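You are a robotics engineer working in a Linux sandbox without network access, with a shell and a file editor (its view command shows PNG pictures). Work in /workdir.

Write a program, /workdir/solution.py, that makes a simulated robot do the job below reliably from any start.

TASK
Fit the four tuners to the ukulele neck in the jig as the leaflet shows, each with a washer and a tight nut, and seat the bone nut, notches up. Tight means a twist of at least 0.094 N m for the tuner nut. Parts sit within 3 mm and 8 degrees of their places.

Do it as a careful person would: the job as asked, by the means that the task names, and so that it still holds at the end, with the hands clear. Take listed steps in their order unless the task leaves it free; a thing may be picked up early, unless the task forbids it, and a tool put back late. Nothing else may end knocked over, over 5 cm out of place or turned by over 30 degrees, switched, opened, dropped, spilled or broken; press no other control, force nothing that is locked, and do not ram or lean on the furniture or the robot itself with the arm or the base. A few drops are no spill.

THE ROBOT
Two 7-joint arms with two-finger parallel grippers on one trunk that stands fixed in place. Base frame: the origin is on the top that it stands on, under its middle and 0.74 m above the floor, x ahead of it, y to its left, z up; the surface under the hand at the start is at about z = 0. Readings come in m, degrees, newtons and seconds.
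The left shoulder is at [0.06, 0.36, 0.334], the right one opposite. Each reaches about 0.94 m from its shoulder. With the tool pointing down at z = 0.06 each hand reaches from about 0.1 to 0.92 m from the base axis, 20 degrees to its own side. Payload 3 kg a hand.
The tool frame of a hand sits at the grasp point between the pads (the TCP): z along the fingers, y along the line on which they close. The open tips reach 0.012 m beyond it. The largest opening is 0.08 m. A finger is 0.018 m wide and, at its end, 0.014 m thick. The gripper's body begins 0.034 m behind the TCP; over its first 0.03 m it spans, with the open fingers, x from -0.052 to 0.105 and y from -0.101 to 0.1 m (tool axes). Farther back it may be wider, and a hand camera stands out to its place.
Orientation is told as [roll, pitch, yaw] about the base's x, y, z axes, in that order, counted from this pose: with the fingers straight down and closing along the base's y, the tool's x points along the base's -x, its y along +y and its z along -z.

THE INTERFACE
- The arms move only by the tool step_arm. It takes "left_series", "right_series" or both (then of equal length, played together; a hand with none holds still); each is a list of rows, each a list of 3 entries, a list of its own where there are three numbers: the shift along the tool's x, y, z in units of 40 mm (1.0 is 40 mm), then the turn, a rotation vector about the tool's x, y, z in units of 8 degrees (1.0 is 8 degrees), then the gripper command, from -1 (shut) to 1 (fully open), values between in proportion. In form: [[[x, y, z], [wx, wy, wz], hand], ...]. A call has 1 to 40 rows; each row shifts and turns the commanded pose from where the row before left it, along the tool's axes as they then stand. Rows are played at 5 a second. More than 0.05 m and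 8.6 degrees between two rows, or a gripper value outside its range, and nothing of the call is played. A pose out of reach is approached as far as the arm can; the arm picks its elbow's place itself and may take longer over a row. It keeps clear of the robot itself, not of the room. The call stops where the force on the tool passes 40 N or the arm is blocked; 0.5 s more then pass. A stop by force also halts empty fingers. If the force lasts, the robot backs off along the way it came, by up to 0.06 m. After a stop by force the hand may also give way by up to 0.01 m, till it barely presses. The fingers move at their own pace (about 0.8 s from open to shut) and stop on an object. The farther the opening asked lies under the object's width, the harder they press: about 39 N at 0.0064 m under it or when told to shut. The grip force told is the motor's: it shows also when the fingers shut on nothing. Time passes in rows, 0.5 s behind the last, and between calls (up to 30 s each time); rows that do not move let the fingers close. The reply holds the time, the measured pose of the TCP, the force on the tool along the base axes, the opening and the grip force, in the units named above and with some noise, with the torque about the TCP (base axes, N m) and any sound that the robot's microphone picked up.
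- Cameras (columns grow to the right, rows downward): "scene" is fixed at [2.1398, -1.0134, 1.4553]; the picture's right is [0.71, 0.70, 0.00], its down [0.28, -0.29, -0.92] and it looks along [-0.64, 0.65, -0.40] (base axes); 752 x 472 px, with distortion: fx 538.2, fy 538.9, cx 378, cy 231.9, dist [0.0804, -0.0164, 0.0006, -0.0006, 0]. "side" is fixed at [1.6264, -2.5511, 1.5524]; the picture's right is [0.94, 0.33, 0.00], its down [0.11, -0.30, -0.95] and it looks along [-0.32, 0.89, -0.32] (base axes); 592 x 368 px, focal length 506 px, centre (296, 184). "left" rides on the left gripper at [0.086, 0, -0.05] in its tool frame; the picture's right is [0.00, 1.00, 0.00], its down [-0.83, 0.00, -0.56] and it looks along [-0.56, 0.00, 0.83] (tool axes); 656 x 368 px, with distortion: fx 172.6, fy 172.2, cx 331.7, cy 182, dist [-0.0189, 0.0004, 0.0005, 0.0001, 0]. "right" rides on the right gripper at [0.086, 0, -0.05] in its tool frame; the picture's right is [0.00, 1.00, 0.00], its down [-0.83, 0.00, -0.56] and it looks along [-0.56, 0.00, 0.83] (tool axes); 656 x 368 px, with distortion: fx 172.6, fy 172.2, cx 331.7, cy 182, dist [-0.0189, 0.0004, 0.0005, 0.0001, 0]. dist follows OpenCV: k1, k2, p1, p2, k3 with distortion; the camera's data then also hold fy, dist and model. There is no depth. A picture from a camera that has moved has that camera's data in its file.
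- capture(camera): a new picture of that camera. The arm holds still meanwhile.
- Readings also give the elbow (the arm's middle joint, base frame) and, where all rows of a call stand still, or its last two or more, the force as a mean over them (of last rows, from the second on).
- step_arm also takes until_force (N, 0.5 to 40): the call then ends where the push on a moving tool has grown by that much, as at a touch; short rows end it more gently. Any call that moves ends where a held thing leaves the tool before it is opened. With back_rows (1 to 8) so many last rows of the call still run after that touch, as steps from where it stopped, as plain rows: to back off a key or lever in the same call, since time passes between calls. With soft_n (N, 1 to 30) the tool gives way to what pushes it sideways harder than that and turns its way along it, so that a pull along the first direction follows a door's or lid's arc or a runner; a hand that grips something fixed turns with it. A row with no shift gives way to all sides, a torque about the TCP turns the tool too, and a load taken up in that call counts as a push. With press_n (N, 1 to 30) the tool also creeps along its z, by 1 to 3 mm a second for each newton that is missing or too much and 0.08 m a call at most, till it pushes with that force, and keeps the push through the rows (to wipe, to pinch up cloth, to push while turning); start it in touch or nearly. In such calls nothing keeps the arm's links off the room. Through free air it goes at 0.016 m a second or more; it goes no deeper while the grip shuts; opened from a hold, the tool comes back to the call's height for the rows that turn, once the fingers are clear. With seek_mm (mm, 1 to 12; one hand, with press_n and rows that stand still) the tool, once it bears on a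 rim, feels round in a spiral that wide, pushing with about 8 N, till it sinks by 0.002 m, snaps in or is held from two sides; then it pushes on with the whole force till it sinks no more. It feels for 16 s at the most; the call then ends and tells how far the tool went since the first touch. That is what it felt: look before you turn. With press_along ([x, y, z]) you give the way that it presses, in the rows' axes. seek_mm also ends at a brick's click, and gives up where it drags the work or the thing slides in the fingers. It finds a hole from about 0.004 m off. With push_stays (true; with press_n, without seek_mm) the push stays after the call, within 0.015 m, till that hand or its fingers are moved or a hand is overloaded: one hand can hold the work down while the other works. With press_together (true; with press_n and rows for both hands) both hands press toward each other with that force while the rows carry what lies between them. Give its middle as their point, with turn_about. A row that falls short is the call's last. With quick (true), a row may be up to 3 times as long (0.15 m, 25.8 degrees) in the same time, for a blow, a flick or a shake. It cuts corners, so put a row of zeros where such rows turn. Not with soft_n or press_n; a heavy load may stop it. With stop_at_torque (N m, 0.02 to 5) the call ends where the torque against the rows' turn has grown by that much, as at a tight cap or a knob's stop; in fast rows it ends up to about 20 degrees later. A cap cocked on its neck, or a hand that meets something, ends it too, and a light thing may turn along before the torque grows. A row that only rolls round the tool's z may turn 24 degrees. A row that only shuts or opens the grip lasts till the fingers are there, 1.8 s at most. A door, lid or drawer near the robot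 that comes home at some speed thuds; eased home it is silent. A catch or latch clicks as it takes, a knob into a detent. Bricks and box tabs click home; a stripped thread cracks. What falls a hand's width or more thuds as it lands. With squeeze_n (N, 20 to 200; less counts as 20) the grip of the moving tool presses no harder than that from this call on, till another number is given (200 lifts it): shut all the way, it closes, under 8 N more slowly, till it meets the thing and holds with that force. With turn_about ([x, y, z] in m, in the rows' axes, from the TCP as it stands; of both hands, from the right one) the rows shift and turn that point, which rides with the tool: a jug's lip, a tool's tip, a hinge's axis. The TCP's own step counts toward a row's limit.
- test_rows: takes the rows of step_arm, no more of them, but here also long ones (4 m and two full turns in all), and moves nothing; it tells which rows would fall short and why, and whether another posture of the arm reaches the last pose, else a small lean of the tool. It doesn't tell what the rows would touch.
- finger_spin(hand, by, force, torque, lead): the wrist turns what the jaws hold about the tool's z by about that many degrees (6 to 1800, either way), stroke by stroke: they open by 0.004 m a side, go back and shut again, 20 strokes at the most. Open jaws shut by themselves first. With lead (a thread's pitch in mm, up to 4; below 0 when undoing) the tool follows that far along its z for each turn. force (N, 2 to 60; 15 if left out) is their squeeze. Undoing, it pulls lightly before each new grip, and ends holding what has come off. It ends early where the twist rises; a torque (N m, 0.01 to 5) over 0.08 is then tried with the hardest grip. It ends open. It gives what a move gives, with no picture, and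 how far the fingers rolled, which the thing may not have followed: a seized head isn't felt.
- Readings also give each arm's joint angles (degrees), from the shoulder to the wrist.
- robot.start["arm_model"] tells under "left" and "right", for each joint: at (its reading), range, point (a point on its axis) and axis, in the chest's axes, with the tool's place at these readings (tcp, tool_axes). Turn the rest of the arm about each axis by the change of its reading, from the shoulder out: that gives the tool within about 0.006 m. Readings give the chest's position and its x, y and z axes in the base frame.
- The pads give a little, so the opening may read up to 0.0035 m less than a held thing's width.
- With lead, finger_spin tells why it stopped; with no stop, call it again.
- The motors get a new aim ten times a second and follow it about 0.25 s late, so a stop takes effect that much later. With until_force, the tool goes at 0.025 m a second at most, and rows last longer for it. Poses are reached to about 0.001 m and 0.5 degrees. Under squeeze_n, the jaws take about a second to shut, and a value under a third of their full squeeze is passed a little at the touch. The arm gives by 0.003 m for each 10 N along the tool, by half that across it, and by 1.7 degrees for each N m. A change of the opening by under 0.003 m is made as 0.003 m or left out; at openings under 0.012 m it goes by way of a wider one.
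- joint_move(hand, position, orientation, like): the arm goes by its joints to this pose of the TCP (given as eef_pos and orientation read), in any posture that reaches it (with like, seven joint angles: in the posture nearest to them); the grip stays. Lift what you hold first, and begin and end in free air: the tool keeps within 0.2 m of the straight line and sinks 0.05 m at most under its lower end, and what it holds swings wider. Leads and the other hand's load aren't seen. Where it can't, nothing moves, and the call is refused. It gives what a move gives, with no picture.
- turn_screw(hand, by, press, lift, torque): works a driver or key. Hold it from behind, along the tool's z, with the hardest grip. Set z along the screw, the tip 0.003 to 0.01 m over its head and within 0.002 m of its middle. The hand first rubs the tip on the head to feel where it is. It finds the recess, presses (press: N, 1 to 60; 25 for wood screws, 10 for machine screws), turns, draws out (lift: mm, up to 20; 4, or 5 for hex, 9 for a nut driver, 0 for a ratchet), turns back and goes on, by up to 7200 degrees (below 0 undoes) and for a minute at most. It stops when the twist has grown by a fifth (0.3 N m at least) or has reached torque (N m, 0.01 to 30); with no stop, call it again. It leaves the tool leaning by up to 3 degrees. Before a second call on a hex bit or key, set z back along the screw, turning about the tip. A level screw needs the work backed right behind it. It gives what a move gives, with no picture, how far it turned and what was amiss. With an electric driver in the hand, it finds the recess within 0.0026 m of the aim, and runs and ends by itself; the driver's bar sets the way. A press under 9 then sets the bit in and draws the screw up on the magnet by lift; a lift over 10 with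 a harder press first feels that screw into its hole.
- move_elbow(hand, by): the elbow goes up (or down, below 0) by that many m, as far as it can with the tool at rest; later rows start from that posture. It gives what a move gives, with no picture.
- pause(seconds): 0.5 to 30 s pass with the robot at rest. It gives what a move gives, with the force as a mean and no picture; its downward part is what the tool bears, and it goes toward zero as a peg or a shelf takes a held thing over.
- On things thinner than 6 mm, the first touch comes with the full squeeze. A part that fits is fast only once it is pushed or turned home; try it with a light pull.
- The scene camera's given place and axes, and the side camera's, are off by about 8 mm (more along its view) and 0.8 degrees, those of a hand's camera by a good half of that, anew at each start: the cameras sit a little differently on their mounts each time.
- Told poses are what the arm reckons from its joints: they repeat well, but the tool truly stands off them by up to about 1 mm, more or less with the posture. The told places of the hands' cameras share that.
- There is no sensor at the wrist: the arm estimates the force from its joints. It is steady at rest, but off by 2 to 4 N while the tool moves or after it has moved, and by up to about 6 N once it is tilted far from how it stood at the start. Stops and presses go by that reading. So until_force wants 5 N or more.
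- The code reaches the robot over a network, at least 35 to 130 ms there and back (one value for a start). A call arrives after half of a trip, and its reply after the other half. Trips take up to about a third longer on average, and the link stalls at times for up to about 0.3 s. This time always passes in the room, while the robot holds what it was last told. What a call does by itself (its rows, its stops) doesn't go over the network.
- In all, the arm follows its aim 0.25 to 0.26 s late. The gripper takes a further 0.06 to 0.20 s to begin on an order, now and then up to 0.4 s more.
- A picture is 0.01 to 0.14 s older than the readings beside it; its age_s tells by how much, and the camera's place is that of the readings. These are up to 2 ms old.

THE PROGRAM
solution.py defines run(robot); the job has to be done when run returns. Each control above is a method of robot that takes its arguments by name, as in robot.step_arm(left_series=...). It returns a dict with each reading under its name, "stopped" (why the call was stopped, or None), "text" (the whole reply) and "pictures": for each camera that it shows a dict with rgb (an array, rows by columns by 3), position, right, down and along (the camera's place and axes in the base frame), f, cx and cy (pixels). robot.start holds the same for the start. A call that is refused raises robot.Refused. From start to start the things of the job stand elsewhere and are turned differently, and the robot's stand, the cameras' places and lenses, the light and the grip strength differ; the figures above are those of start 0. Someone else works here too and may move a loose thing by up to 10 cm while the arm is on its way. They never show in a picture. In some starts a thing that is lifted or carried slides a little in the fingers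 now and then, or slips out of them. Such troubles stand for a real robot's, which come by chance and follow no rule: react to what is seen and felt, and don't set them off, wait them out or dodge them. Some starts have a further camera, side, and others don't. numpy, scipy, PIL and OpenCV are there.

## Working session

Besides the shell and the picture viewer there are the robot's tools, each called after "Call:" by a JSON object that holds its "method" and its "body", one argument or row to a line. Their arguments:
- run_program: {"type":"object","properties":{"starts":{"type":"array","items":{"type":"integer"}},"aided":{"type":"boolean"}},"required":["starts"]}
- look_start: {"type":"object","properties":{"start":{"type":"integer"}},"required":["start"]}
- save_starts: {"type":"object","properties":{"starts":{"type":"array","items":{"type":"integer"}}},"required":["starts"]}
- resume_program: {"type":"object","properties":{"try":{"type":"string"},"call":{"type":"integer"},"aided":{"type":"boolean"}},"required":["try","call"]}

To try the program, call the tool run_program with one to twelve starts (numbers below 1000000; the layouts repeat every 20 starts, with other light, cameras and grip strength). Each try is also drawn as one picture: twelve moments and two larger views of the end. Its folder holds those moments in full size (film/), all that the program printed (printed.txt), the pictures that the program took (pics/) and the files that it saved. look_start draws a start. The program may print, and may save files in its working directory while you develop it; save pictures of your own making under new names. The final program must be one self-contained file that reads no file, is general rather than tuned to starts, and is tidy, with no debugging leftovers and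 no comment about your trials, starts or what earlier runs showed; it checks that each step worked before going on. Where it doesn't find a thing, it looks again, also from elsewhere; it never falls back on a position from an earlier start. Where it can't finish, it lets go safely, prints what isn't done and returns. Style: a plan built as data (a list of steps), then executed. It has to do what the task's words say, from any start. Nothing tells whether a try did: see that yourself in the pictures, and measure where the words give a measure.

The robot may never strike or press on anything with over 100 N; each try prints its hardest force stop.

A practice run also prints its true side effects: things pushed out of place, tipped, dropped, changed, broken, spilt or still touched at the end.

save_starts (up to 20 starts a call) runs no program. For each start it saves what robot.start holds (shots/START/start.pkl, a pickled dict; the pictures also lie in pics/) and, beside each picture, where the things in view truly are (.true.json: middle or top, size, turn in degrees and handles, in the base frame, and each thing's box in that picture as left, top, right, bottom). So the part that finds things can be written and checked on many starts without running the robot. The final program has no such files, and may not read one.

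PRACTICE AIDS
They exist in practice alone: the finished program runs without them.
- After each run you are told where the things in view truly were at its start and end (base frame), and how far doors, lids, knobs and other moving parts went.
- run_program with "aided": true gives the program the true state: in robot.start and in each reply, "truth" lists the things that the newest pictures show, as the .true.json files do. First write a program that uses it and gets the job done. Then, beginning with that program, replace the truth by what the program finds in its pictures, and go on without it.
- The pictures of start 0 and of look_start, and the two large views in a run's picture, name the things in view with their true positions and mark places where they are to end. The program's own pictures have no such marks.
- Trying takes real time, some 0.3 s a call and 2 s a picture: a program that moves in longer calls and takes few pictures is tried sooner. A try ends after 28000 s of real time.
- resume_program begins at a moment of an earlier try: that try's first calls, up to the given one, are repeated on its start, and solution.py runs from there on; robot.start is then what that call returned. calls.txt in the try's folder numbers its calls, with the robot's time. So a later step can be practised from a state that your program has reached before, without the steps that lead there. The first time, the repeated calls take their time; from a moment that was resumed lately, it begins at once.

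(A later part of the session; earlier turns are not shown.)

```bash
cd /workdir && cat src/70_stock.py src/60_bench.py
```

```text
# ---------------------------------------------------------------- keeping track of things

OVERVIEWS = [(560, -40, 180), (480, -40, 180), (470, -220, 90)]  # tool x, y and yaw
SURVEY = [(90, 0, 90), (90, 120, 90), (-90, 120, 90), (-90, 0, 90), (0, -60, 0)]  # ahead, outward and yaw
SURVEY_CENTRES = [(70, -350, 10), (70, 350, 10), (70, -110, 10), (70, 110, 10)]  # on the mat
HEAD_MIDDLE = (0, -150, HEAD_TOP)


def over_posts(height, yaws, side=0):
    return [shift(x, y, height) @ turn(Z, yaw) for x, y in POSTS if x * side >= 0 for yaw in yaws]


SEATS = {  # in the jig's frame
    TUNERS[1]: over_posts(POCKET_FLOOR, [0], 1),
    TUNERS[-1]: over_posts(POCKET_FLOOR, [180], -1),
    NECK: [np.eye(4)],
    WASHER: over_posts(HEAD_TOP, range(0, 360, 30)),
    NUT: over_posts(HEAD_TOP + WASHER_HEIGHT, range(0, 360, 30)),
    BONE: [shift(0, SLOT_Y, SLOT_FLOOR) @ turn(Z, yaw) for yaw in (-90, 90)]}


def flat_distance(first, second):
    return np.linalg.norm((np.asarray(first) - second)[:2])


class Stock(Bench):
    """The bench, kept up to date from pictures."""

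    def __init__(self, robot):
        super().__init__(robot)
        self.mat = self.leaflet = self.jig = self.neck = None
        self.calibrated = []
        self.mirages = []  # the things that turned out not to be where they were believed

    def parts(self, kind):
        return [thing for thing in self.things if thing.kind is kind]

    def fitted(self, kind):
        return [part for part in self.parts(kind) if part.seat is not None]

    def loose(self, kind):
        return [part for part in self.parts(kind) if part.seat is None]

    def missing(self, kind):
        return kind.count - len(self.parts(kind))

    def vacant(self, part):
        """The seats for a part that no other one has taken."""
        taken = [other.seat[:3, 3] for other in self.fitted(part.kind) if other is not part]
        return [seat for seat in SEATS[part.shape] if all(flat_distance(seat[:3, 3], place) > 5 for place in taken)]

    def seat_near(self, part):
        """The vacant seat that a part is in or right above, if any."""
        local, centre = inverse(self.jig.pose) @ part.pose, part.shape.centre
        seats = [seat for seat in self.vacant(part)
                 if flat_distance(apply(seat, centre), apply(local, centre)) < 3 and local[2, 3] > seat[2, 3] - 5]
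        return min(seats, key=lambda seat: gap(seat, local)[1], default=None)

    def seat_of(self, part):
        """The seat in which a part is seen to sit, if any."""
        seat, local = self.seat_near(part), inverse(self.jig.pose) @ part.pose
        if seat is None:
            return None
        distance, angle = gap(seat, local)
        if part.shape is WASHER:  # its post keeps it in place, and its shine blurs its tilt
            return seat if distance < 3 and tilt(local) < 15 else None
        return seat if distance < 2.2 and angle < 7 else None

    def ground(self):
        return Ground([self.mat, self.jig] + [self.neck] * (self.neck.seat is not None))

    def screens(self, place, but=None):
        """The things that may hide a place from a camera."""
        return [thing for thing in self.things
                if thing is not but and (thing.kind is None or flat_distance(thing.centre, place) < 100)]

    def forget(self, part):
        self.things.remove(part)
        self.mirages.append(part)

    def move_jig(self, pose):
        self.jig.put(pose)
        for thing in self.things:
            if thing.seat is not None:
                thing.put(pose @ thing.seat)

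    # ------------------------------------------------------------ the jig and the neck

    def find_fixtures(self):
        """Find the mat, the leaflet, the jig and the neck from high above."""
        arm, views, tuners = self.call_on(self.right), [], self.fitted(TUNER_KIND)
        for x, y, yaw in OVERVIEWS:
            self.travel(arm, tool_down((x, y + self.swing, 290), yaw))
            views.append(arm.look())
        mat = self.mat.pose if self.calibrated else find_mat(views)
        leaflet, _ = find_flat(LEAFLET, mat @ shift(-207), (30, 130), 6, views)
        neck, neck_score = find_neck(mat, views)
        if tuners and abs(neck[2, 3]) < 5 and tilt(neck) < 3:  # nothing but the jig holds it at this height
            jig, jig_score = fit(NECK, shift(*neck[:2, 3]) @ turn(Z, bearing(neck[:3, 0])), views, FLAT), neck_score
        else:
            jig, jig_score = find_flat(JIG, self.jig.pose if self.calibrated else mat,
                                       (110, 110) if self.swing else (40, 60), 12, views, [Thing(NECK, neck), *tuners])
        if neck_score < 0.35 or jig_score < (0.25 if tuners else 0.4):
            raise Trouble("the jig and the neck were not both found")
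        if not self.things:
            self.things = [Thing(shape, mat) for shape in (MAT, LEAFLET, JIG, NECK)]
            self.mat, self.leaflet, self.jig, self.neck = self.things
        for thing, pose in zip(self.things, (mat, leaflet, jig, neck)):
            thing.put(pose)
        self.move_jig(jig)

    def calibrate(self, name):
        """Measure where a camera sits on its hand, from views of the jig all round."""
        arm, views = self.call_on(getattr(self, name)), []
        for yaw, y, height in ((0, -150, 100), (90, -150, 100), (180, -150, 100), (180, 20, 170), (0, 60, 170)):
            views += self.looks(arm, apply(self.jig.pose, (0, y, BLOCK_TOP)), [(30, 0)], height, -yaw * arm.side)
        before = arm.mount
        jig = fit_mount(arm, JIG, self.jig.pose, views, (10, 8, 6) + COARSE, [self.neck])
        if match(JIG, jig, views, [self.neck]) < 0.55:
            arm.mount = before
            raise Astray(f"the {name} camera's pictures do not agree on the jig")
        self.move_jig(jig)
        self.calibrated.append(arm)

    def look_at_head(self, arm, yaw=None):
        return self.looks(arm, apply(self.jig.pose, HEAD_MIDDLE), AROUND, 105, yaw, 3)

    def refit_jig(self, views):
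        """Correct the jig's place, by the neck once that is in it; tells whether the pictures show it."""
        frame = self.jig.pose @ shift(*HEAD_MIDDLE)
        shape, hiding = (JIG, self.things[3:]) if self.neck.seat is None else (NECK, self.things[4:])
        hiding = [thing for thing in hiding if thing in self.screens(frame[:3, 3])]
        pose = fit(shape, self.jig.pose, views, (2, 2, 0, 0, 0, 0.3), COARSE, hiding, frame)
        shown = match(shape, pose, views, hiding) > 0.3
        if shown:
            self.move_jig(pose)
        return shown

    def measure_jig(self, arm, yaw=None):
        views = self.look_at_head(arm, yaw)
        if not self.refit_jig(views):
            raise Astray("the jig is not where it was")
        return views

    def measure_neck(self):
        """Measure from close by how the neck lies."""
        arm = self.call_on(self.left)
        views = self.looks(arm, apply(self.neck.pose, HEAD_MIDDLE), AROUND, 105, count=3)
        views += self.looks(arm, apply(self.neck.pose, (0, 60, FRETBOARD_TOP)), AROUND, 130, count=2)
        poses = [self.neck.pose @ about(HEAD.centre, turn(Y, roll)) for roll in (0, -10, 10)]
        pose, score = best_fit(NECK, poses, views, (3, 3, 3, 2, 2, 1), (6, 5) + COARSE, self.things[4:])
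        if score < 0.3:
            raise Astray("the neck is not where it was")
        self.neck.put(pose)

    # ------------------------------------------------------------ the small parts

    def is_new(self, part):
        """Whether a part that was made out in pictures is one of the missing ones."""
        return (self.missing(part.kind) > 0
                and all(np.linalg.norm(part.centre - other.centre) > 8 for other in self.parts(part.kind))
                and all(part.clearance(other) > -1.5 for other in self.things if other.kind))

    def is_plain(self, part, views):
        """Whether pictures from afar leave no doubt of a part; any cluster of corners resembles a nut."""
        return (part.score > part.kind.sure + 0.1 * (tilt(part.pose) > 15)
                and all(flat_distance(part.centre, mirage.centre) > 6 for mirage in self.mirages)
                and (part.kind is not NUT_KIND or tint(NUT_KIND, part.centre, views, self.things[:4]) > 0.035))

    def notice(self, kind, views, centre):
        """Add the missing parts of a kind that the pictures show plainly; gives the doubtful ones."""
        ground, cells, hunches = self.ground(), centre + grid(steps(230, 1.5), steps(230, 1.5))[:, :, 0], []
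        pegs = apply(self.mat.pose, outline(PEGS, PEG_SHOULDER + 1)) if kind is WASHER_KIND else []
        places = [spot for spot in [*pegs, *spots(kind, cells, views, ground, self.things[:4])]
                  if -150 < apply(inverse(self.mat.pose), spot)[0] < 258 and flat_distance(spot, centre) < 330]
        for thorough, most in ((False, 10), (True, 3)):
            known = [thing for thing in self.things if thing.kind]
            places = [spot for spot in places
                      if all(part.shape.distance(apply(inverse(part.pose), [spot]))[0] > 4 for part in known)]
            found = [identify(kind, spot, views, ground, self.screens(spot), thorough)
                     for spot in places[:most + self.missing(kind)] if self.missing(kind)]
            for part in sorted(found, key=lambda part: -part.score):
                on_post = kind is NUT_KIND and self.seat_near(part) is not None
                if part.score > 0.75 * kind.sure and self.is_new(part) and not on_post:
                    (self.things if self.is_plain(part, views) else hunches).append(part)
        return sorted(hunches, key=lambda part: -part.score)

    def follow_up(self, hunches):
        """Keep those of some doubtful parts that two close looks bear out."""
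        for part in itertools.islice(filter(self.is_new, hunches), 3):
            self.things.append(part)
            arm = self.call_on(self.arms_for(part.centre)[0])
            if self.inspect(arm, part):
                self.inspect(arm, part, 80)

    def survey(self, centre, kinds):
        """Look for missing parts about a place on the mat."""
        centre = apply(self.mat.pose, centre)
        arm, views = self.call_on(self.arms_for(centre)[0]), []
        for ahead, outward, yaw in SURVEY:
            target = np.clip(centre + (ahead, outward * arm.side, 0), (300, -600, 10), (640, 600, 10))
            views += self.looks(arm, target, [(50, 0)], 190, -yaw * arm.side)
        for hunches in [self.notice(kind, views, centre) for kind in kinds if self.missing(kind)]:
            self.follow_up(hunches)

    def search_head(self, kind):
        """Look for a part that has fallen into one of its seats or onto the neck's head."""
        views, hunches = self.measure_jig(self.call_on(self.arms_for(self.jig.centre)[0])), []
        hiding = self.screens(apply(self.jig.pose, HEAD_MIDDLE))
        for shape in kind.shapes:
            seated = [raised(self.jig.pose @ seat @ turn(Z, yaw), height) for yaw in steps(12, 6)
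                      for seat in self.vacant(Thing(shape, self.jig.pose, kind)) for height in np.arange(0, 8, 1.6)]
            options = [(seated, 0.28)] if seated else []
            if shape in (WASHER, NUT):
                places = apply(self.jig.pose, grid(steps(30, 1.5), steps(66, 1.5) - 136, [HEAD_TOP]))
                options.append((spread(kind.flat_turns, places), 0.8 * kind.sure))
            for poses, least in options:
                found = [Thing(shape, pose, kind, match(shape, pose, views, hiding))
                         for pose in search(shape, np.array(poses), views, 1.0, 1, 8)]
                hunches += [part for part in found if part.score > least]
        self.follow_up(sorted(hunches, key=lambda part: -part.score))

    def find_missing(self, kind):
        """Look for the parts of a kind that are not accounted for, first where the last one was lost."""
        lost = [part.centre for part in self.mirages if part.kind is kind][-1:]
        centres = [apply(inverse(self.mat.pose), place) for place in lost]
        centres += sorted(SURVEY_CENTRES, key=lambda centre: sum(
            flat_distance(apply(self.mat.pose, centre), place) for place in lost))
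        fell_near_head = any(flat_distance(place, apply(self.jig.pose, HEAD_MIDDLE)) < 110 for place in lost)
        if self.missing(kind) and fell_near_head and (kind is TUNER_KIND or self.neck.seat is not None):
            self.search_head(kind)
        for centre in centres:
            if self.missing(kind):
                self.survey(centre, sorted(KINDS, key=lambda other: other is not kind)[:4 if self.swing else 1])

    def least_match(self, part):
        """Less proof is needed of a part at a seat, where it is expected and partly hidden."""
        return part.kind.sure * (1.0 if self.seat_near(part) is None else 0.7)

    def second_look(self, part, views):
        """What the pictures show where a part is believed to be."""
        spot = apply(part.pose, part.kind.anchor_of(part.shape))
        scene = part.kind, spot, views, self.ground(), self.screens(spot, part)
        found = identify(*scene, False, [part.pose])
        if found.score < self.least_match(part) + 0.1 or tilt(found.pose) > 3:
            found = max(found, identify(*scene, True, [found.pose]), key=lambda option: option.score)
        return found

    def inspect(self, arm, part, swing=0):
        """Look at a part and its neighbours till it is seen where it was last seen; tells whether it is there."""
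        for _ in range(3):
            place = part.centre
            try:
                views = self.looks(arm, place, AROUND, 105, tool_yaw(arm.aim) + swing, 3)
            except Trouble:
                self.forget(part)
                raise
            if self.seat_near(part) is not None:
                self.refit_jig(views)
            neighbours = [other for kind in KINDS for other in self.loose(kind)
                          if other is not part and flat_distance(other.centre, place) < 60]
            for other in [part] + neighbours:
                found = self.second_look(other, views)
                if found.score > (self.least_match(found) if other is part else other.score):
                    other.shape, other.score = found.shape, found.score
                    other.put(found.pose)
                elif other is part or found.score < 0.6 * other.kind.sure:
                    self.forget(other)
            if part not in self.things or np.linalg.norm(part.centre - place) < 3.5:
                return part in self.things
            swing = 80
        self.forget(part)
        return False

    def locate(self, kind):
        """A loose part of a kind, seen from close by: one that lies on the work, or else one that stands well."""
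        for _ in range(4):
            self.find_missing(kind)
            if not self.loose(kind):
                break
            part = min(self.loose(kind), key=lambda part: (
                part.snags + tilt(part.pose) / 60 - part.score - 9 * (part.centre[2] > BLOCK_TOP)))
            if self.inspect(self.call_on(self.arms_for(part.centre)[0]), part):
                return part
        self.things = [thing for thing in self.things if thing.kind is None or thing.seat is not None]
        raise Trouble(f"no loose {kind.name} was found")  # it may have been taken for another part


# ---------------------------------------------------------------- the bench: free ways and looks

DETOURS = [(0, 0, 1)] + [(ahead, outward, first_rise)  # how a way leaves its ends; the share that it rises first
                         for ahead, outward in ((60, 0), (40, 70), (130, 0)) for first_rise in (1, 0.4, 0)]
AROUND = [(20, 55), (85, 0), (20, -55), (0, 0), (85, 65), (85, -65), (140, 0)]  # camera behind and aside of a point


class Bench:
    """What stands where, and moving the arms among it."""

    def __init__(self, robot):
        self.robot = robot
        self.left, self.right = Arm(robot, "left"), Arm(robot, "right")
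        self.things = []
        self.swing = 0.0  # added to the yaw of all looks, so that a second look differs from the first

    def other(self, arm):
        return self.right if arm is self.left else self.left

    def room(self, arm, pose, opening=None, ignore=None):
        """The least gap around an arm at a tool pose: as things are now, or planned with an opening."""
        moving = [Thing(finger_shape(round(opening or max(arm.opening, arm.asked_opening))), pose),
                  Thing(HAND, pose), arm.forearm(pose)]
        standing = [thing for thing in self.things if thing not in (ignore, arm.load)]
        if not opening:
            other = self.other(arm)
            standing += [Thing(HAND, other.pose), Thing(finger_shape(round(other.opening)), other.pose)]
            moving += [Thing(arm.load.shape, pose @ arm.hold)] if arm.load else []
        return min([part.low[2] for part in moving] + [part.clearance(thing) for part in moving for thing in standing])

    def route(self, arm, end):
        """A way to a pose that is free and within reach: straight, or else over and round things."""
        ends = arm.aim, end
        tight = [(pose[:3, 3], self.room(arm, pose) - 1) for pose in ends]

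        def free(pose):
            needed = min([9.0] + [room + 0.2 * np.linalg.norm(pose[:3, 3] - place) for place, room in tight])
            at_an_end = any(np.linalg.norm(pose[:3, 3] - place) < 40 for place, _ in tight)
            return (at_an_end or arm.reaches(pose, 0)) and self.room(arm, pose) >= needed

        def free_way(way):
            poses = list(between(way, 12, 7))
            return all(map(free, poses[::4])) and all(map(free, poses))

        @lru_cache
        def leg(which, height, detour):
            (ahead, outward, first_rise), pose = DETOURS[detour], ends[which]
            rise = max(0, height - pose[2, 3])
            way = [pose] + [raised(pose, first_rise * rise)] * 2 + [shift(ahead, outward * arm.side, rise) @ pose]
            return way if free_way(way) else None

        options = [(0, 0, 0)] + sorted(
            itertools.product((50, 90, 130, 170, 215), *[range(len(DETOURS))] * 2),
            key=lambda option: option[0] + sum(np.hypot(*DETOURS[detour][:2]) for detour in option[1:]))
        refusals = 0
        for height, leaving, arriving in options:
            out, back = leg(0, height, leaving), leg(1, height, arriving)
            middle = out and back and arm.sweep(out[-1], back[-1])
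            if middle and free_way(out[-1:] + middle):
                way = out[1:] + middle + back[-2::-1] if height else middle
                if arm.can_follow(way):
                    return way
                refusals += 1
                if refusals > 12:
                    break
        return None

    def travel(self, arm, end):
        way = self.route(arm, end)
        if way is None:
            raise Trouble(f"no free way for the {arm.name} arm")
        self.follow(arm, way)

    def follow(self, arm, way):
        if not arm.move(*way):
            raise Trouble(f"the {arm.name} arm was stopped on its way")

    def park(self, arm):
        place, yaw = np.array([480, 520 * arm.side, 260]), -45 * arm.side
        if arm.flipped:
            arm.move(shift(40, 0, max(0, 220 - arm.aim[2, 3])) @ arm.aim)
            arm.read(self.robot.joint_move(hand=arm.name, position=(place / 1000).tolist(),
                                           orientation=[0, 0, yaw], like=arm.easy_joints))
            arm.forget_aim()
        elif np.linalg.norm(arm.aim[:3, 3] - place) > 20:
            self.travel(arm, tool_down(place, yaw))

    def arms_for(self, place):
        return sorted((self.left, self.right), key=lambda arm: np.linalg.norm(arm.shoulder - place))

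    def call_on(self, arm):
        """Clear the bench for an arm."""
        self.park(self.other(arm))
        if arm.flipped:
            self.park(arm)
        return arm

    def looks(self, arm, target, offsets, height=120, yaw=None, count=None):
        """Pictures of a point from camera places (behind, aside) of it, at a yaw that is free."""
        yaw = (tool_yaw(arm.aim) if yaw is None else yaw) + self.swing
        count = count or len(offsets)
        options = itertools.product((0, 20, 35), (0, 35, 70), np.arange(-165, 181, 15))
        for pitch, higher, swing in sorted(options, key=lambda o: 5 * o[0] + 3 * o[1] + abs(o[2])):
            poses = [arm.viewpoint(target + (height + higher + 1.2 * pitch) * Z - behind * level(yaw + swing)
                                   + aside * level(yaw + swing + 90), yaw + swing, pitch)
                     for behind, aside in offsets]
            poses = [pose for pose in poses if arm.reaches(pose, 20) and self.room(arm, pose) > 9][:count]
            way = len(poses) == count and self.route(arm, poses[0])
            if way:
                self.follow(arm, way)
                views = [arm.look()]
                for pose in poses[1:]:
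                    way = self.route(arm, pose)
                    if way:
                        self.follow(arm, way)
                        views.append(arm.look())
                return views
        raise Trouble("no free place to look from")
```

```bash
cd /workdir && cat src/50_arm.py src/40_find.py dev/trace.py
```

```text
# ---------------------------------------------------------------- an arm

class Arm:
    """One arm, its gripper and its camera."""

    def __init__(self, robot, name):
        self.robot, self.name = robot, name
        self.side = 1 if name == "left" else -1
        self.shoulder = np.add(robot.start["arm_model"][name]["point"][0], robot.start["chest position"]) * 1000
        self.load, self.hold, self.held_width = None, np.eye(4), 0.0  # what it carries, and how
        self.read(robot.start)
        self.easy_joints = self.joints
        self.aim, self.aim_doubt, self.asked_opening = self.pose, 0.3, self.opening
        picture = robot.start["pictures"][name]
        camera = shift(*np.array(picture["position"]) * 1000)
        axes = np.stack([picture["right"], picture["down"], picture["along"]], 1)
        camera[:3, :3] = Rotation.from_matrix(axes).as_matrix()
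        self.mount = self.told_mount = inverse(self.pose) @ camera

    def read(self, reply):
        self.reply = reply
        self.pose = shift(*np.array(reply[self.name + "_eef_pos"]) * 1000)
        angles = reply[self.name + "_orientation"]
        self.pose[:3, :3] = Rotation.from_euler("xyz", angles, degrees=True).as_matrix()
        self.pose = self.pose @ FINGERS_DOWN
        self.opening, self.joints = reply[self.name + "_width"] * 1000, list(reply[self.name + "_joint angles"])
        if self.load:
            self.load.put(self.pose @ self.hold)

    @property
    def flipped(self):
        """Whether the wrist has turned over, which cuts the arm's reach."""
        return abs(self.joints[4]) > 100

    def holds(self, width):
        return width - 3.5 < self.opening < width + 2.5

    def row(self, motion=np.eye(4)):
        return [(motion[:3, 3] / 40).tolist(), (turn_vector(motion) / 8).tolist(),
                float(np.clip(self.asked_opening / 40 - 1, -1, 1))]

    def rows_through(self, poses, stride, swing):
        way = [self.aim, *between([self.aim, *poses], stride, swing)]
        return [self.row(inverse(start) @ end) for start, end in zip(way, way[1:])]

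    def play(self, rows, **options):
        """Play rows; tells whether all of them were played."""
        for first in range(0, len(rows), 40):
            self.read(self.robot.step_arm(**{self.name + "_series": rows[first:first + 40]}, **options))
            if self.reply["stopped"] or any("out of reach" in key for key in self.reply):
                return False
        return True

    def move(self, *poses, stride=35.0, swing=8.0, **options):
        """Go through the poses in straight lines; tells whether nothing stopped the move."""
        whole = self.play(self.rows_through(poses, stride, swing) + [self.row()] * 2, **options)
        self.aim_doubt += 0.03 + (gap(self.aim, poses[-1])[0] / 250) ** 2
        self.aim = poses[-1]
        distance, angle = gap(self.aim, self.pose)
        if not whole or distance > 1.5 + 4 * ("until_force" in options):
            self.forget_aim()
        elif distance < 1.5:  # readings scatter about the commanded pose, so they are averaged
            share = self.aim_doubt / (self.aim_doubt + 1)
            self.aim, self.aim_doubt = blend(self.aim, self.pose, share), share
        return whole and distance < 12 and angle < 4

    def feel(self, pose, stride, force):
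        """Move towards a pose till something is in the way; a touch counts when it is felt twice."""
        for _ in range(4):
            before = self.pose
            if self.move(pose, stride=stride, until_force=force) or gap(before, self.pose)[0] < 1.2:
                return

    def forget_aim(self):
        self.aim, self.aim_doubt = self.pose, 1.0

    def can_follow(self, poses):
        rows = self.rows_through(poses, 400, 45)[:40]
        return not any("fall short" in key for key in self.robot.test_rows(**{self.name + "_series": rows}))

    def grip(self, opening, squeeze=200):
        self.asked_opening = opening
        self.play([self.row()], squeeze_n=squeeze)

    def centre_jaws(self, pose):
        """Nudge the jaws till their middle is that of a tool pose."""
        for _ in range(3):
            miss = (inverse(self.pose) @ pose)[1, 3]
            if abs(miss) > 0.25:
                self.move(self.aim @ shift(0, 0.8 * miss, 0))

    def look(self):
        return View(self.robot.capture(camera=self.name)["pictures"][self.name], self)

    def viewpoint(self, eye, yaw, pitch=0.0):
        """The tool pose that has the camera at the eye; pitch turns its view downward."""
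        return shift(*eye) @ turn(Z, yaw) @ turn(Y, pitch) @ FINGERS_DOWN @ shift(*-self.mount[:3, 3])

    def wrist(self, pose):
        """Where the forearm ends at a tool pose, and the angle of the last joint there."""
        inward = apply(inverse(pose), self.shoulder + 100 * Z) * (1, 1, 0)
        return apply(pose, 88 * unit(inward) - 207 * Z), wrap(self.side * bearing(inward) + 45) - 45

    def reaches(self, pose, spare=10.0, nearest=195.0):
        """Whether the elbow and the last joint, with degrees to spare, allow a tool pose."""
        wrist, roll = self.wrist(pose)
        return nearest < np.linalg.norm(wrist - self.shoulder) < 690 and abs(roll + 45) < 164 - spare

    def strain(self, pose):
        """A cost that grows towards the ends of the ranges of the elbow and the last joint."""
        wrist, roll = self.wrist(pose)
        return 20 * ((roll + 45) / 164) ** 4 + 2 * max(0, 220 - np.linalg.norm(wrist - self.shoulder))

    def forearm(self, pose):
        """The forearm at a tool pose, with the elbow up."""
        wrist = self.wrist(pose)[0]
        span = np.linalg.norm(self.shoulder - wrist)
        rise = np.arccos(np.clip((span ** 2 + 393 ** 2 - 327 ** 2) / (2 * span * 393), -1, 1))
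        slope = np.degrees(np.arcsin((self.shoulder - wrist)[2] / span) + rise)
        return Thing(FOREARM, shift(*wrist) @ turn(Z, bearing(self.shoulder - wrist)) @ turn(Y, 90 - slope))

    def sweep(self, start, end):
        """Poses from start to end that turn the hand the way that the last joint allows."""
        about_this = (self.side * (self.wrist(end)[1] - self.wrist(start)[1])
                      + wrap(bearing(end[:3, 3] - self.shoulder) - bearing(start[:3, 3] - self.shoulder)))
        whole = about_this + wrap(tool_yaw(end) - tool_yaw(start) - about_this)
        unturned = about(end[:3, 3], turn(Z, -whole)) @ end
        count = int(max(1, np.ceil(abs(whole) / 24)))
        way = [blend(start, unturned, (i + 1) / count) for i in range(count)]
        return [about(pose[:3, 3], turn(Z, whole * (i + 1) / count)) @ pose for i, pose in enumerate(way)]


# ---------------------------------------------------------------- finding things in pictures

def blurred(image, sigma):
    return cv2.GaussianBlur(image.astype(np.float32), (0, 0), sigma)


def peaks(image, apart, count):
    """Indices of the highest local maxima."""
    rows, columns = np.nonzero(image == cv2.dilate(image, np.ones((apart, apart))))
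    order = np.argsort(-image[rows, columns])[:count]
    return list(zip(rows[order], columns[order]))


def best_fit(shape, poses, views, slack, reaches, hidden_by=()):
    """The pose that matches best after fitting, and its match."""
    fitted = [fit(shape, pose, views, slack, reaches, hidden_by) for pose in poses]
    pose = max(fitted, key=lambda pose: evidence(shape, pose, views, hidden_by))
    return pose, match(shape, pose, views, hidden_by)


def find_mat(views):
    """Find the mat with a camera whose place on the hand is still rough, and improve that."""
    arm, options = views[0].arm, []
    poses = spread([turn(Z, yaw) for yaw in steps(15, 1.5)], grid(400 + steps(120, 6), steps(240, 8), (-10, 0, 10)))
    for pose, reaches in itertools.product(search(MAT, poses, views, 3, 6, 3, 12), ((8, 6, 5), (5, 5, 4))):
        arm.mount = arm.told_mount
        pose = fit_mount(arm, MAT, raised(pose, -pose[2, 3]), views, reaches + COARSE[2:])
        options.append((match(MAT, pose, views), pose, arm.mount))
    _, pose, arm.mount = max(options, key=lambda option: option[0])
    return pose


def find_flat(shape, near, reach, swing, views, hidden_by=()):
    """Find a big thing that stands flat, within a reach and a swing of a pose."""
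    poses = spread([near @ turn(Z, yaw) for yaw in steps(swing, 1.5)], grid(*(steps(r, 4) for r in reach)))
    poses = [near, *search(shape, poses, views, 1.5, 5, count=4)]
    return best_fit(shape, poses, views, (4, 4, 0, 0, 0, 2), COARSE, hidden_by)


def find_neck(mat, views):
    """Find the neck, starting from the red of its head; upright poses are tried first."""
    cells = apply(mat, grid(np.arange(-90, 250, 5), steps(520, 5), [40]).reshape(-1, 3))
    red = np.max([view.pick(blurred(view.shades[..., 0] - view.shades[..., 1], 4) * view.open_pixels,
                            view.project(cells)) for view in views], 0)
    places, best = cells[np.argsort(-red)[:500], None] + np.outer((-20, 0, 20, 40), Z), []
    for roll in (0, -60, 60, -85, 85, -30, 30, 180):
        heads = spread([turn(Z, yaw) @ turn(Y, roll) for yaw in range(0, 360, 9)], places, HEAD.centre)
        for head in search(HEAD, heads, views, 2, 3, count=6, apart=15):
            head = fit(HEAD, head, views, (5, 5, 10, 5, 5, 5), (5, 4, 3, 2))
            centre, across = apply(head, HEAD.centre), unit(np.cross(head[:3, 1], Z))
            swings = [about(centre, turn(Z, yaw) @ turn(across, pitch)) for yaw in steps(10, 1) for pitch in steps(14, 2)]
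            best += search(NECK, np.array(swings) @ head, views)
        pose, score = best_fit(NECK, best, views, (3, 3, 5, 4, 4, 3), COARSE)
        best = [pose]
        if score > 0.5:
            break
    return pose, score


class Ground:
    """The height of the table and of the level tops of some things."""

    def __init__(self, things):
        self.heights = np.zeros((1600, 1000), np.float32)
        tops = [apply(thing.pose, solid.corners) for thing in things for solid in thing.shape.solids]
        for top in sorted(tops, key=lambda top: top[:, 2].max()):
            corners = np.round(top[:, :2] + (0, 800)).astype(np.int32)
            cv2.fillConvexPoly(self.heights, cv2.convexHull(corners), float(top[:, 2].max()))

    def under(self, points):
        return self.heights[np.clip(points[..., 1] + 800.5, 0, 1599).astype(int),
                            np.clip(points[..., 0] + 0.5, 0, 999).astype(int)]

    def settle(self, shape, poses):
        """The poses, raised or lowered till the shape touches the ground."""
        points = shape.skeleton[::len(shape.skeleton) // 60 + 1]
        points = np.vstack([points, shape.corners[::len(shape.corners) // 60 + 1]]).astype(np.float32)
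        points = points @ poses[:, :3, :3].transpose(0, 2, 1).astype(np.float32) + poses[:, None, :3, 3]
        poses = poses.copy()
        poses[:, 2, 3] += (self.under(points) - points[..., 2]).max(1)
        return poses


def paleness(colours):
    """Grey and white stand out from the green mat, the wood and any mix of the two."""
    value = np.log(colours + 8.0) @ (0.4, -1.4, 1)
    return value + 1.5 - cv2.medianBlur(np.clip(value * 100 + 150, 0, 255).astype(np.uint8), 25) / 100


def beyond_wood(value):
    around = cv2.medianBlur(np.clip(value * 100 + 50, 0, 255).astype(np.uint8), 31) / 100 - 0.5
    return np.clip(value - np.maximum(around, np.percentile(around, 70)), 0, 0.7) / 4


def warmth(colours):
    """The orange knobs are warmer than the wood."""
    return beyond_wood(np.log(colours + 8.0) @ (1, 0, -1))


def yellowness(colours):
    """Brass is yellower than the wood, the mat and the neck."""
    red, green, blue = np.log(colours + 8.0).transpose(2, 0, 1)
    return beyond_wood(green - blue - 2 * np.maximum(0, red - green - 0.45))


@dataclass(frozen=True, eq=False)
class Kind:
    """A kind of loose part, and how it shows in pictures."""
    name: str
    count: int
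    shapes: tuple
    cue: object  # colours to a map in which the part is a spot
    faintest: float  # spot that is worth a fit
    sure: float  # match from close by that leaves no doubt
    spot_size: float
    spot_heights: tuple
    anchor: tuple  # where the spot is in the first shape; in its mirror image, y is opposite
    period: float  # turning by this about z changes nothing
    step: float  # between the orientations that are tried

    def anchor_of(self, shape):
        return np.multiply(self.anchor, (1, 1 if shape is self.shapes[0] else -1, 1))

    @cached_property
    def flat_turns(self):
        return [turn(Z, yaw) for yaw in np.arange(0, self.period, self.step / 2)]

    @cached_property
    def any_turns(self):
        most = 180 if self.period == 360 else 90
        return [turn(Z, yaw) @ turn(Y, lean) @ turn(Z, spin)
                for lean in np.arange(self.step, most + 1, self.step)
                for yaw in np.linspace(0, 360, 1 + int(360 * np.sin(np.radians(lean)) / self.step), False)
                for spin in np.arange(0, self.period, self.step)]


TUNER_KIND = Kind("tuner", 4, (TUNERS[1], TUNERS[-1]), warmth, 0.025, 0.35, 4, (7, 17, 28, 39), (30, 5, 6), 360, 12)
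WASHER_KIND = Kind("washer", 4, (WASHER,), yellowness, 0.008, 0.4, 5, (2, 8), (0, 0, 1), 1, 15)
NUT_KIND = Kind("nut", 4, (NUT,), paleness, 0.025, 0.42, 3.5, (5,), (0, 0, 3), 60, 20)
BONE_KIND = Kind("bone nut", 1, (BONE,), paleness, 0.025, 0.45, 7, (6,), (0, 0, 5), 180, 15)
KINDS = (TUNER_KIND, WASHER_KIND, BONE_KIND, NUT_KIND)


def spots(kind, cells, views, ground, hidden_by):
    """Places over a 1.5 mm grid of cells whose colour suggests a kind of part, likeliest first."""
    layers = []
    for height in kind.spot_heights:
        points = np.dstack([cells[..., :2], ground.under(cells) + height])
        total, weight, some = 0, 0.1, points[::4, ::4]
        for view in views:
            shown = np.kron(view.shows(some.reshape(-1, 3), hidden_by).reshape(some.shape[:2]), np.ones((4, 4)))
            shown = cv2.erode(shown[:points.shape[0], :points.shape[1]], np.ones((5, 5)))
            shown *= (200 / np.linalg.norm(points - view.eye, axis=2)) ** 3
            total, weight = total + shown * kind.cue(view.sample(view.rgb, view.project(points))), weight + shown
        layers.append((blurred(total / weight, kind.spot_size / 1.5), points))
    strength = np.max([layer for layer, _ in layers], 0)
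    return [max(layers, key=lambda layer: layer[0][peak])[1][peak]
            for peak in peaks(strength, 9, 40) if strength[peak] > kind.faintest]


def laid_flat(shape, pose, views, ground, hidden_by):
    """The pose refitted with the shape's most nearly upright axis exactly so, on the ground."""
    up = np.abs(pose[2, :3]).argmax()
    centre = apply(pose, shape.centre)
    pose = about(centre, onto(pose[:3, up] * np.sign(pose[2, up]), Z)) @ pose
    pose = raised(pose, ground.under(centre) - apply(pose, shape.corners)[:, 2].min())
    return fit(shape, pose, views, FLAT, FINE, hidden_by)


def notch_evidence(pose, views, hidden_by):
    """Above zero where the bone nut shows dark notches at this pose, below where they are lacking."""
    notches = grid((-1.5, 0, 1.5), (-13.5, -4.5, 4.5, 13.5), [BONE_HEIGHT]).reshape(-1, 3)
    across = apply(pose, notches[:, None] + np.outer((-2.2, 2.2, -0.6, 0, 0.6), Y))
    total = 0.0
    for view in views:
        facing = unit(view.eye - apply(pose, BONE.centre)) @ pose[:3, 2]
        light = view.sample(view.shades, view.project(across)).mean(2)
        darkness = np.clip(light[:, :2].min(1) - light[:, 2:].min(1), -0.03, 0.12)
        total += max(facing, 0) * (darkness - 0.02) @ view.shows(across[:, 3], hidden_by)
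    return total


def tint(kind, point, views, hidden_by):
    """How strongly most views show the kind's colour at a point."""
    cells = point + grid(steps(24, 1.5), steps(24, 1.5))[:, :, 0]
    shown = [blurred(kind.cue(view.sample(view.rgb, view.project(cells))), kind.spot_size / 1.5)[16, 16]
             for view in views if view.shows(point[None], hidden_by)[0]]
    return np.median(shown or [0])


def is_brass(shape, pose, views, hidden_by):
    """Whether the face of a ring is much yellower than the wood in any picture."""
    points = apply(pose, ring(5.8, shape.centre[2] + shape.half[2] - 0.5, 16))
    for view in views:
        shown, yellow = view.shows(points, hidden_by), view.shades[..., 1] - view.shades[..., 2]
        if shown.sum() > 4 and (np.percentile(view.sample(yellow, view.project(points[None, shown])), 60)
                                > np.percentile(yellow[view.open_pixels > 0][::7], 85) + 0.15):
            return True
    return False


def likeness(kind, shape, pose, spot, views, hidden_by):
    """The match of a part near a spot, if it can lie there and is of the right metal."""
    centre = apply(pose, [shape.centre])
    buried = any(thing.shape.distance(apply(inverse(thing.pose), centre))[0] < -1 for thing in hidden_by if not thing.kind)
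    if buried or np.linalg.norm(apply(pose, kind.anchor_of(shape)) - spot) > 25:
        return 0.0
    if shape in (WASHER, NUT) and is_brass(shape, pose, views, hidden_by) != (shape is WASHER):
        return 0.0
    return match(shape, pose, views, hidden_by)


def identify(kind, spot, views, ground, hidden_by, thorough, guesses=()):
    """The part that best explains a spot; only flat or guessed poses are tried unless thorough."""
    views = sorted((view for view in views if view.shows(spot[None])[0]),
                   key=lambda view: np.linalg.norm(view.eye - spot))[:4]
    turns = kind.flat_turns + kind.any_turns * thorough
    shifts = steps(min(kind.spot_size * 1.8, (30000 / len(turns)) ** 0.5), 2)
    if not views:
        return Thing(kind.shapes[0], shift(*spot), kind)
    options = []
    for shape in kind.shapes:
        anchor = kind.anchor_of(shape)
        poses = ground.settle(shape, spread(turns, spot + grid(shifts, shifts), anchor))
        misfit = np.abs(poses[:, 2] @ np.r_[anchor, 1] - spot[2])
        poses = [*search(shape, poses[misfit < misfit.min() + 12], views, 1.7, 3, 40 if thorough else 4, 4), *guesses]
        for blur, scale, count in ((1.4, 1.0, 12), (0.8, 0.4, 3)):
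            near = scattered(poses, shape.centre, 200, scale * (1 + 0.12 * shape.half), scale * 6)
            poses = search(shape, near, views, blur, 2, count, 3)
        options.append((shape, best_fit(shape, [*poses, *guesses], views, FREE, COARSE[3:], hidden_by)[0]))
    shape, pose = max(options, key=lambda option: evidence(*option, views, hidden_by))
    ways_up = pose, pose @ about(shape.centre, turn(Y, 180))
    if kind is BONE_KIND:
        pose = max(ways_up, key=lambda way: notch_evidence(way, views, hidden_by))
    elif kind is not TUNER_KIND:
        pose = min(ways_up, key=tilt)
    flat = laid_flat(shape, pose, views, ground, hidden_by)
    free_match, flat_match = (likeness(kind, shape, option, spot, views, hidden_by) for option in (pose, flat))
    is_flat = flat_match > free_match - 0.05 and gap(flat, pose)[1] < (25 if kind is BONE_KIND else 12)
    return Thing(shape, flat if is_flat else pose, kind, max(free_match, flat_match))



import functools, io, os, traceback
LOG=open('log.txt','w',buffering=1); TRUTH={}; SHOT=[0]; CALLS=[0]
def log(*a): print(*a,file=LOG)
def f1(v): return '('+' '.join('%.1f'%x for x in np.ravel(v))+')'
def name_of(t): return t.kind.name if t.kind else 'neck'
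def terr(t):
    key={'tuner':'ukulele tuner','nut':'tuner nut','bone nut':'bone','washer':'washer','neck':'ukulele neck'}[name_of(t)]
    c=[np.array(x['centre'])*1000 for x in TRUTH.get('now',[]) if key in x['name']]
    return '' if not c else ' true%+.1f'%min(np.linalg.norm(x-t.centre) for x in c)
def show(j,t): L=inverse(j.jig.pose)@t.pose; return f"{name_of(t)}{'-' if t.shape is TUNERS[-1] else ''} {f1(L[:3,3])} y{bearing(L[:3,0]):.0f} t{tilt(L):.0f} s{t.score:.2f}{terr(t)}"
NAMED={}
for _k,_v in list(globals().items()):
    if isinstance(_v,(Shape,Kind)) or _k in ("Job","Arm","Thing"): NAMED[_k]=_v
NAMED.update(T1=TUNERS[1],T2=TUNERS[-1])
class _P(pickle.Pickler):
    def persistent_id(self,o):
        if o is ROBOT[0]: return 'robot'
        for k,v in NAMED.items():
            if o is v: return k
class _U(pickle.Unpickler):
    def persistent_load(self,k): return ROBOT[0] if k=='robot' else NAMED[k]
ROBOT=[None]
def stash(j,name,**extra):
    r=[a.reply for a in (j.left,j.right)]; j.left.reply=j.right.reply=None
    _P(open(name+'.pkl','wb')).dump(dict(job=j,**extra)); j.left.reply,j.right.reply=r
def unstash(f): return _U(open(f,'rb')).load()
def vmeta(V): return [dict(n=v.n,name=v.arm.name,tool=v.tool,opening=v.op) for v in V]
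def hook(cls,name):
    def deco(f):
        old=getattr(cls,name)
        def new(*a,**k): return f(old,*a,**k)
        setattr(cls,name,new)
        for s in PLAN:
            if s.action is old: object.__setattr__(s,'action',new)
    return deco
class Spy:
    def __init__(s,r): s.r=r; s.start=r.start; s.Refused=r.Refused
    def __getattr__(s,n):
        def call(**k):
            CALLS[0]+=1; out=getattr(s.r,n)(**k)
            if n=='capture': SHOT[0]+=1; TRUTH['now']=out.get('truth',[])
            if out.get('stopped') and 'until_force' not in k and n!='finger_spin' or any('out of reach' in x for x in out): log('   STOP',CALLS[0],n,(out.get('stopped') or 'out of reach')[:110])
            for x in out:
                if 'sound' in x or 'heard' in x: log('   SOUND',CALLS[0],out[x])
            if n=='joint_move': log('   JOINT',CALLS[0],out[k['hand']+'_joint angles'],out.get('stopped'))
            if n=='finger_spin': log('   spin',out.get('fingers rolled'),f1(np.array(out[k['hand']+'_eef_pos'])*1000),(out.get('stopped') or '')[:50])
            return out
        return call
@hook(Arm,'look')
def _(old,a): v=old(a); v.n=SHOT[0]; v.op=a.opening; LASTV.append(v); del LASTV[:-6]; return v
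LASTV=[]
def snap(j,tag,V,**extra): stash(j,f'k{V[-1].n:03d}_{tag}',views=vmeta(V),**extra)
@hook(Job,'find_fixtures')
def _(old,j):
    old(j); V=LASTV[-3:]; log(' fixtures jig',desc(j.jig.pose),'%.2f'%match(JIG,j.jig.pose,V,[j.neck]),show(j,j.neck),'%.2f'%match(NECK,j.neck.pose,V),'leaf',f1(j.leaflet.pose[:2,3]),'%.2f'%match(LEAFLET,j.leaflet.pose,V))
@hook(Job,'calibrate')
def _(old,j,n): old(j,n); log(' cal',n,desc(j.jig.pose),'%.2f'%match(JIG,j.jig.pose,LASTV[-5:],[j.neck]))
@hook(Job,'notice')
def _(old,j,kind,V,c):
    snap(j,'notice',V); b=list(j.things); H=old(j,kind,V,c)
    for t in j.things:
        if t not in b: log('  noticed',V[-1].n,show(j,t))
    return H
@hook(Job,'follow_up')
def _(old,j,H):
    for t in [t for t in H if j.is_new(t)][:3]: log('  hunch',show(j,t))
    old(j,H)
@hook(Job,'forget')
def _(old,j,t): log('  forget',show(j,t)); old(j,t)
@hook(Job,'search_head')
def _(old,j,k): log(' search head'); old(j,k)
@hook(Job,'measure_neck')
def _(old,j):
    b=j.neck.pose
    try: old(j)
    finally: V=LASTV[-5:]; snap(j,'mneck',V); L=inverse(j.jig.pose)@j.neck.pose; log('  neck at',V[-1].n,f1(apply(L,HEAD_MIDDLE)-HEAD_MIDDLE),f1(turn_vector(L)),'corr',f1(apply(j.neck.pose,HEAD_MIDDLE)-apply(b,HEAD_MIDDLE)),'m%.2f'%match(NECK,j.neck.pose,V,j.things[4:]))
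@hook(Job,'survey')
def _(old,j,c,k): log(' survey',f1(c)); old(j,c,k)
@hook(Job,'second_look')
def _(old,j,p,V):
    snap(j,'look%d'%j.things.index(p),V); f=old(j,p,V); log('  look',V[-1].n,show(j,f),'moved %.1f'%np.linalg.norm(f.centre-p.centre)); return f
@hook(Job,'check_still_there')
def _(old,j,p,v):
    snap(j,'still%d'%j.things.index(p),[v]); h=j.screens(p.centre,p); q=fit(p.shape,p.pose,[v],FLAT,COARSE[2:],h); a,b=support(p.shape,q,[v],h); log('  hover',v.n,'m%.2f w%.0f'%(a/b,b),f1(apply(q,p.shape.centre)-p.centre)); old(j,p,v)
@hook(Job,'take')
def _(old,j,a,p,g,o):
    q=p.pose@g.pose; r=old(j,a,p,g,o); log('  take',a.name,name_of(p),r,'tilt %.0f yaw %.0f open+%.0f cost %.0f'%(hand_tilt(q),tool_yaw(q),o-g.width,g.cost),'w%.1f'%a.opening,'miss',f1((a.hold-g.hold)[:3,3]) if r else ''); return r
@hook(Job,'set_aside')
def _(old,j,a): p=a.load; old(j,a); log('  set aside',show(j,p))
@hook(Job,'refit_jig')
def _(old,j,V):
    b=j.jig.pose; snap(j,'jig',V); r=old(j,V)
    n=j.jig.pose; d=apply(n,HEAD_MIDDLE)-apply(b,HEAD_MIDDLE); log('  jig',V[-1].n,len(V),r,f1(d[:2]),'m%.2f'%match(JIG if j.neck.seat is None else NECK,n,V,j.things[4:])); return r
def toff(a):
    t=a.load; key={'tuner':'ukulele tuner','nut':'tuner nut','bone nut':'bone','washer':'washer','neck':'ukulele neck'}[name_of(t)]
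    c=[np.array(x['centre'])*1000 for x in TRUTH.get('now',[]) if key in x['name']]
    return None if not c else (min(c,key=lambda x:np.linalg.norm(x-t.centre))-t.centre)@a.pose[:3,:3]
@hook(Job,'check_hold')
def _(old,j,a,v):
    p=a.load; b=a.hold; o=toff(a); snap(j,'hold',[v],off=o); m=match(p.shape,p.pose,[v]); old(j,a,v)
    if a.hold is not b or o is not None and np.abs(o).max()>1.6: log('  hold',v.n,'m%.2f w%.1f'%(m,a.opening),'true',o is not None and f1(o),'' if a.hold is b else 'CHANGED '+f1(apply(a.hold,p.shape.centre)-apply(b,p.shape.centre))+f1(turn_vector(a.hold@inverse(b))))
@hook(Job,'insert')
def _(old,j,a,seat,low):
    m=Arm.feel
    def feel(s,*p): m(s,*p); log('   tap',f1((s.pose-j.over(s,seat,0))[:3,3]))
    Arm.feel=feel
    try: old(j,a,seat,low)
    finally: Arm.feel=m
@hook(Job,'watch_neck')
def _(old,j,V):
    snap(j,'neck',V); b=j.neck.pose; old(j,V); L=inverse(j.jig.pose)@j.neck.pose; log('  watch',V[-1].n,'head',f1(apply(L,HEAD_MIDDLE)-HEAD_MIDDLE),f1(turn_vector(L)),'corr',f1(apply(j.neck.pose,HEAD_MIDDLE)-apply(b,HEAD_MIDDLE)),'m%.2f'%match(NECK,j.neck.pose,V))
_carry,_run=carry_out,run
def carry_out(j,step):
    n=PLAN.index(step) if step in PLAN else 99; stash(j,'step%02d'%n); log(f'== {n} {step.name} call {CALLS[0]} real {_time.time()-T0:.0f}'); return _carry(j,step)
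_print=print
def print(*a,**k):
    _print(*a,**k)
    if 'file' not in k: _print('!!',CALLS[0],*a,file=LOG)
def run(robot):
    global T0; T0=_time.time(); ROBOT[0]=robot=Spy(robot)
    try:
        if robot.start.get('pictures') and not robot.start.get('time_s'): return _run(robot)
        f,n=open('/workdir/dev/resume.txt').read().split(); j=unstash(f'/workdir/runs/{f}/step{int(n):02d}.pkl')['job']
        for step in PLAN[int(n):]:
            if not carry_out(j,step): break
    except Exception: log(traceback.format_exc()); raise
    finally: log('end real %.0f calls %d'%(_time.time()-T0,CALLS[0]))
```

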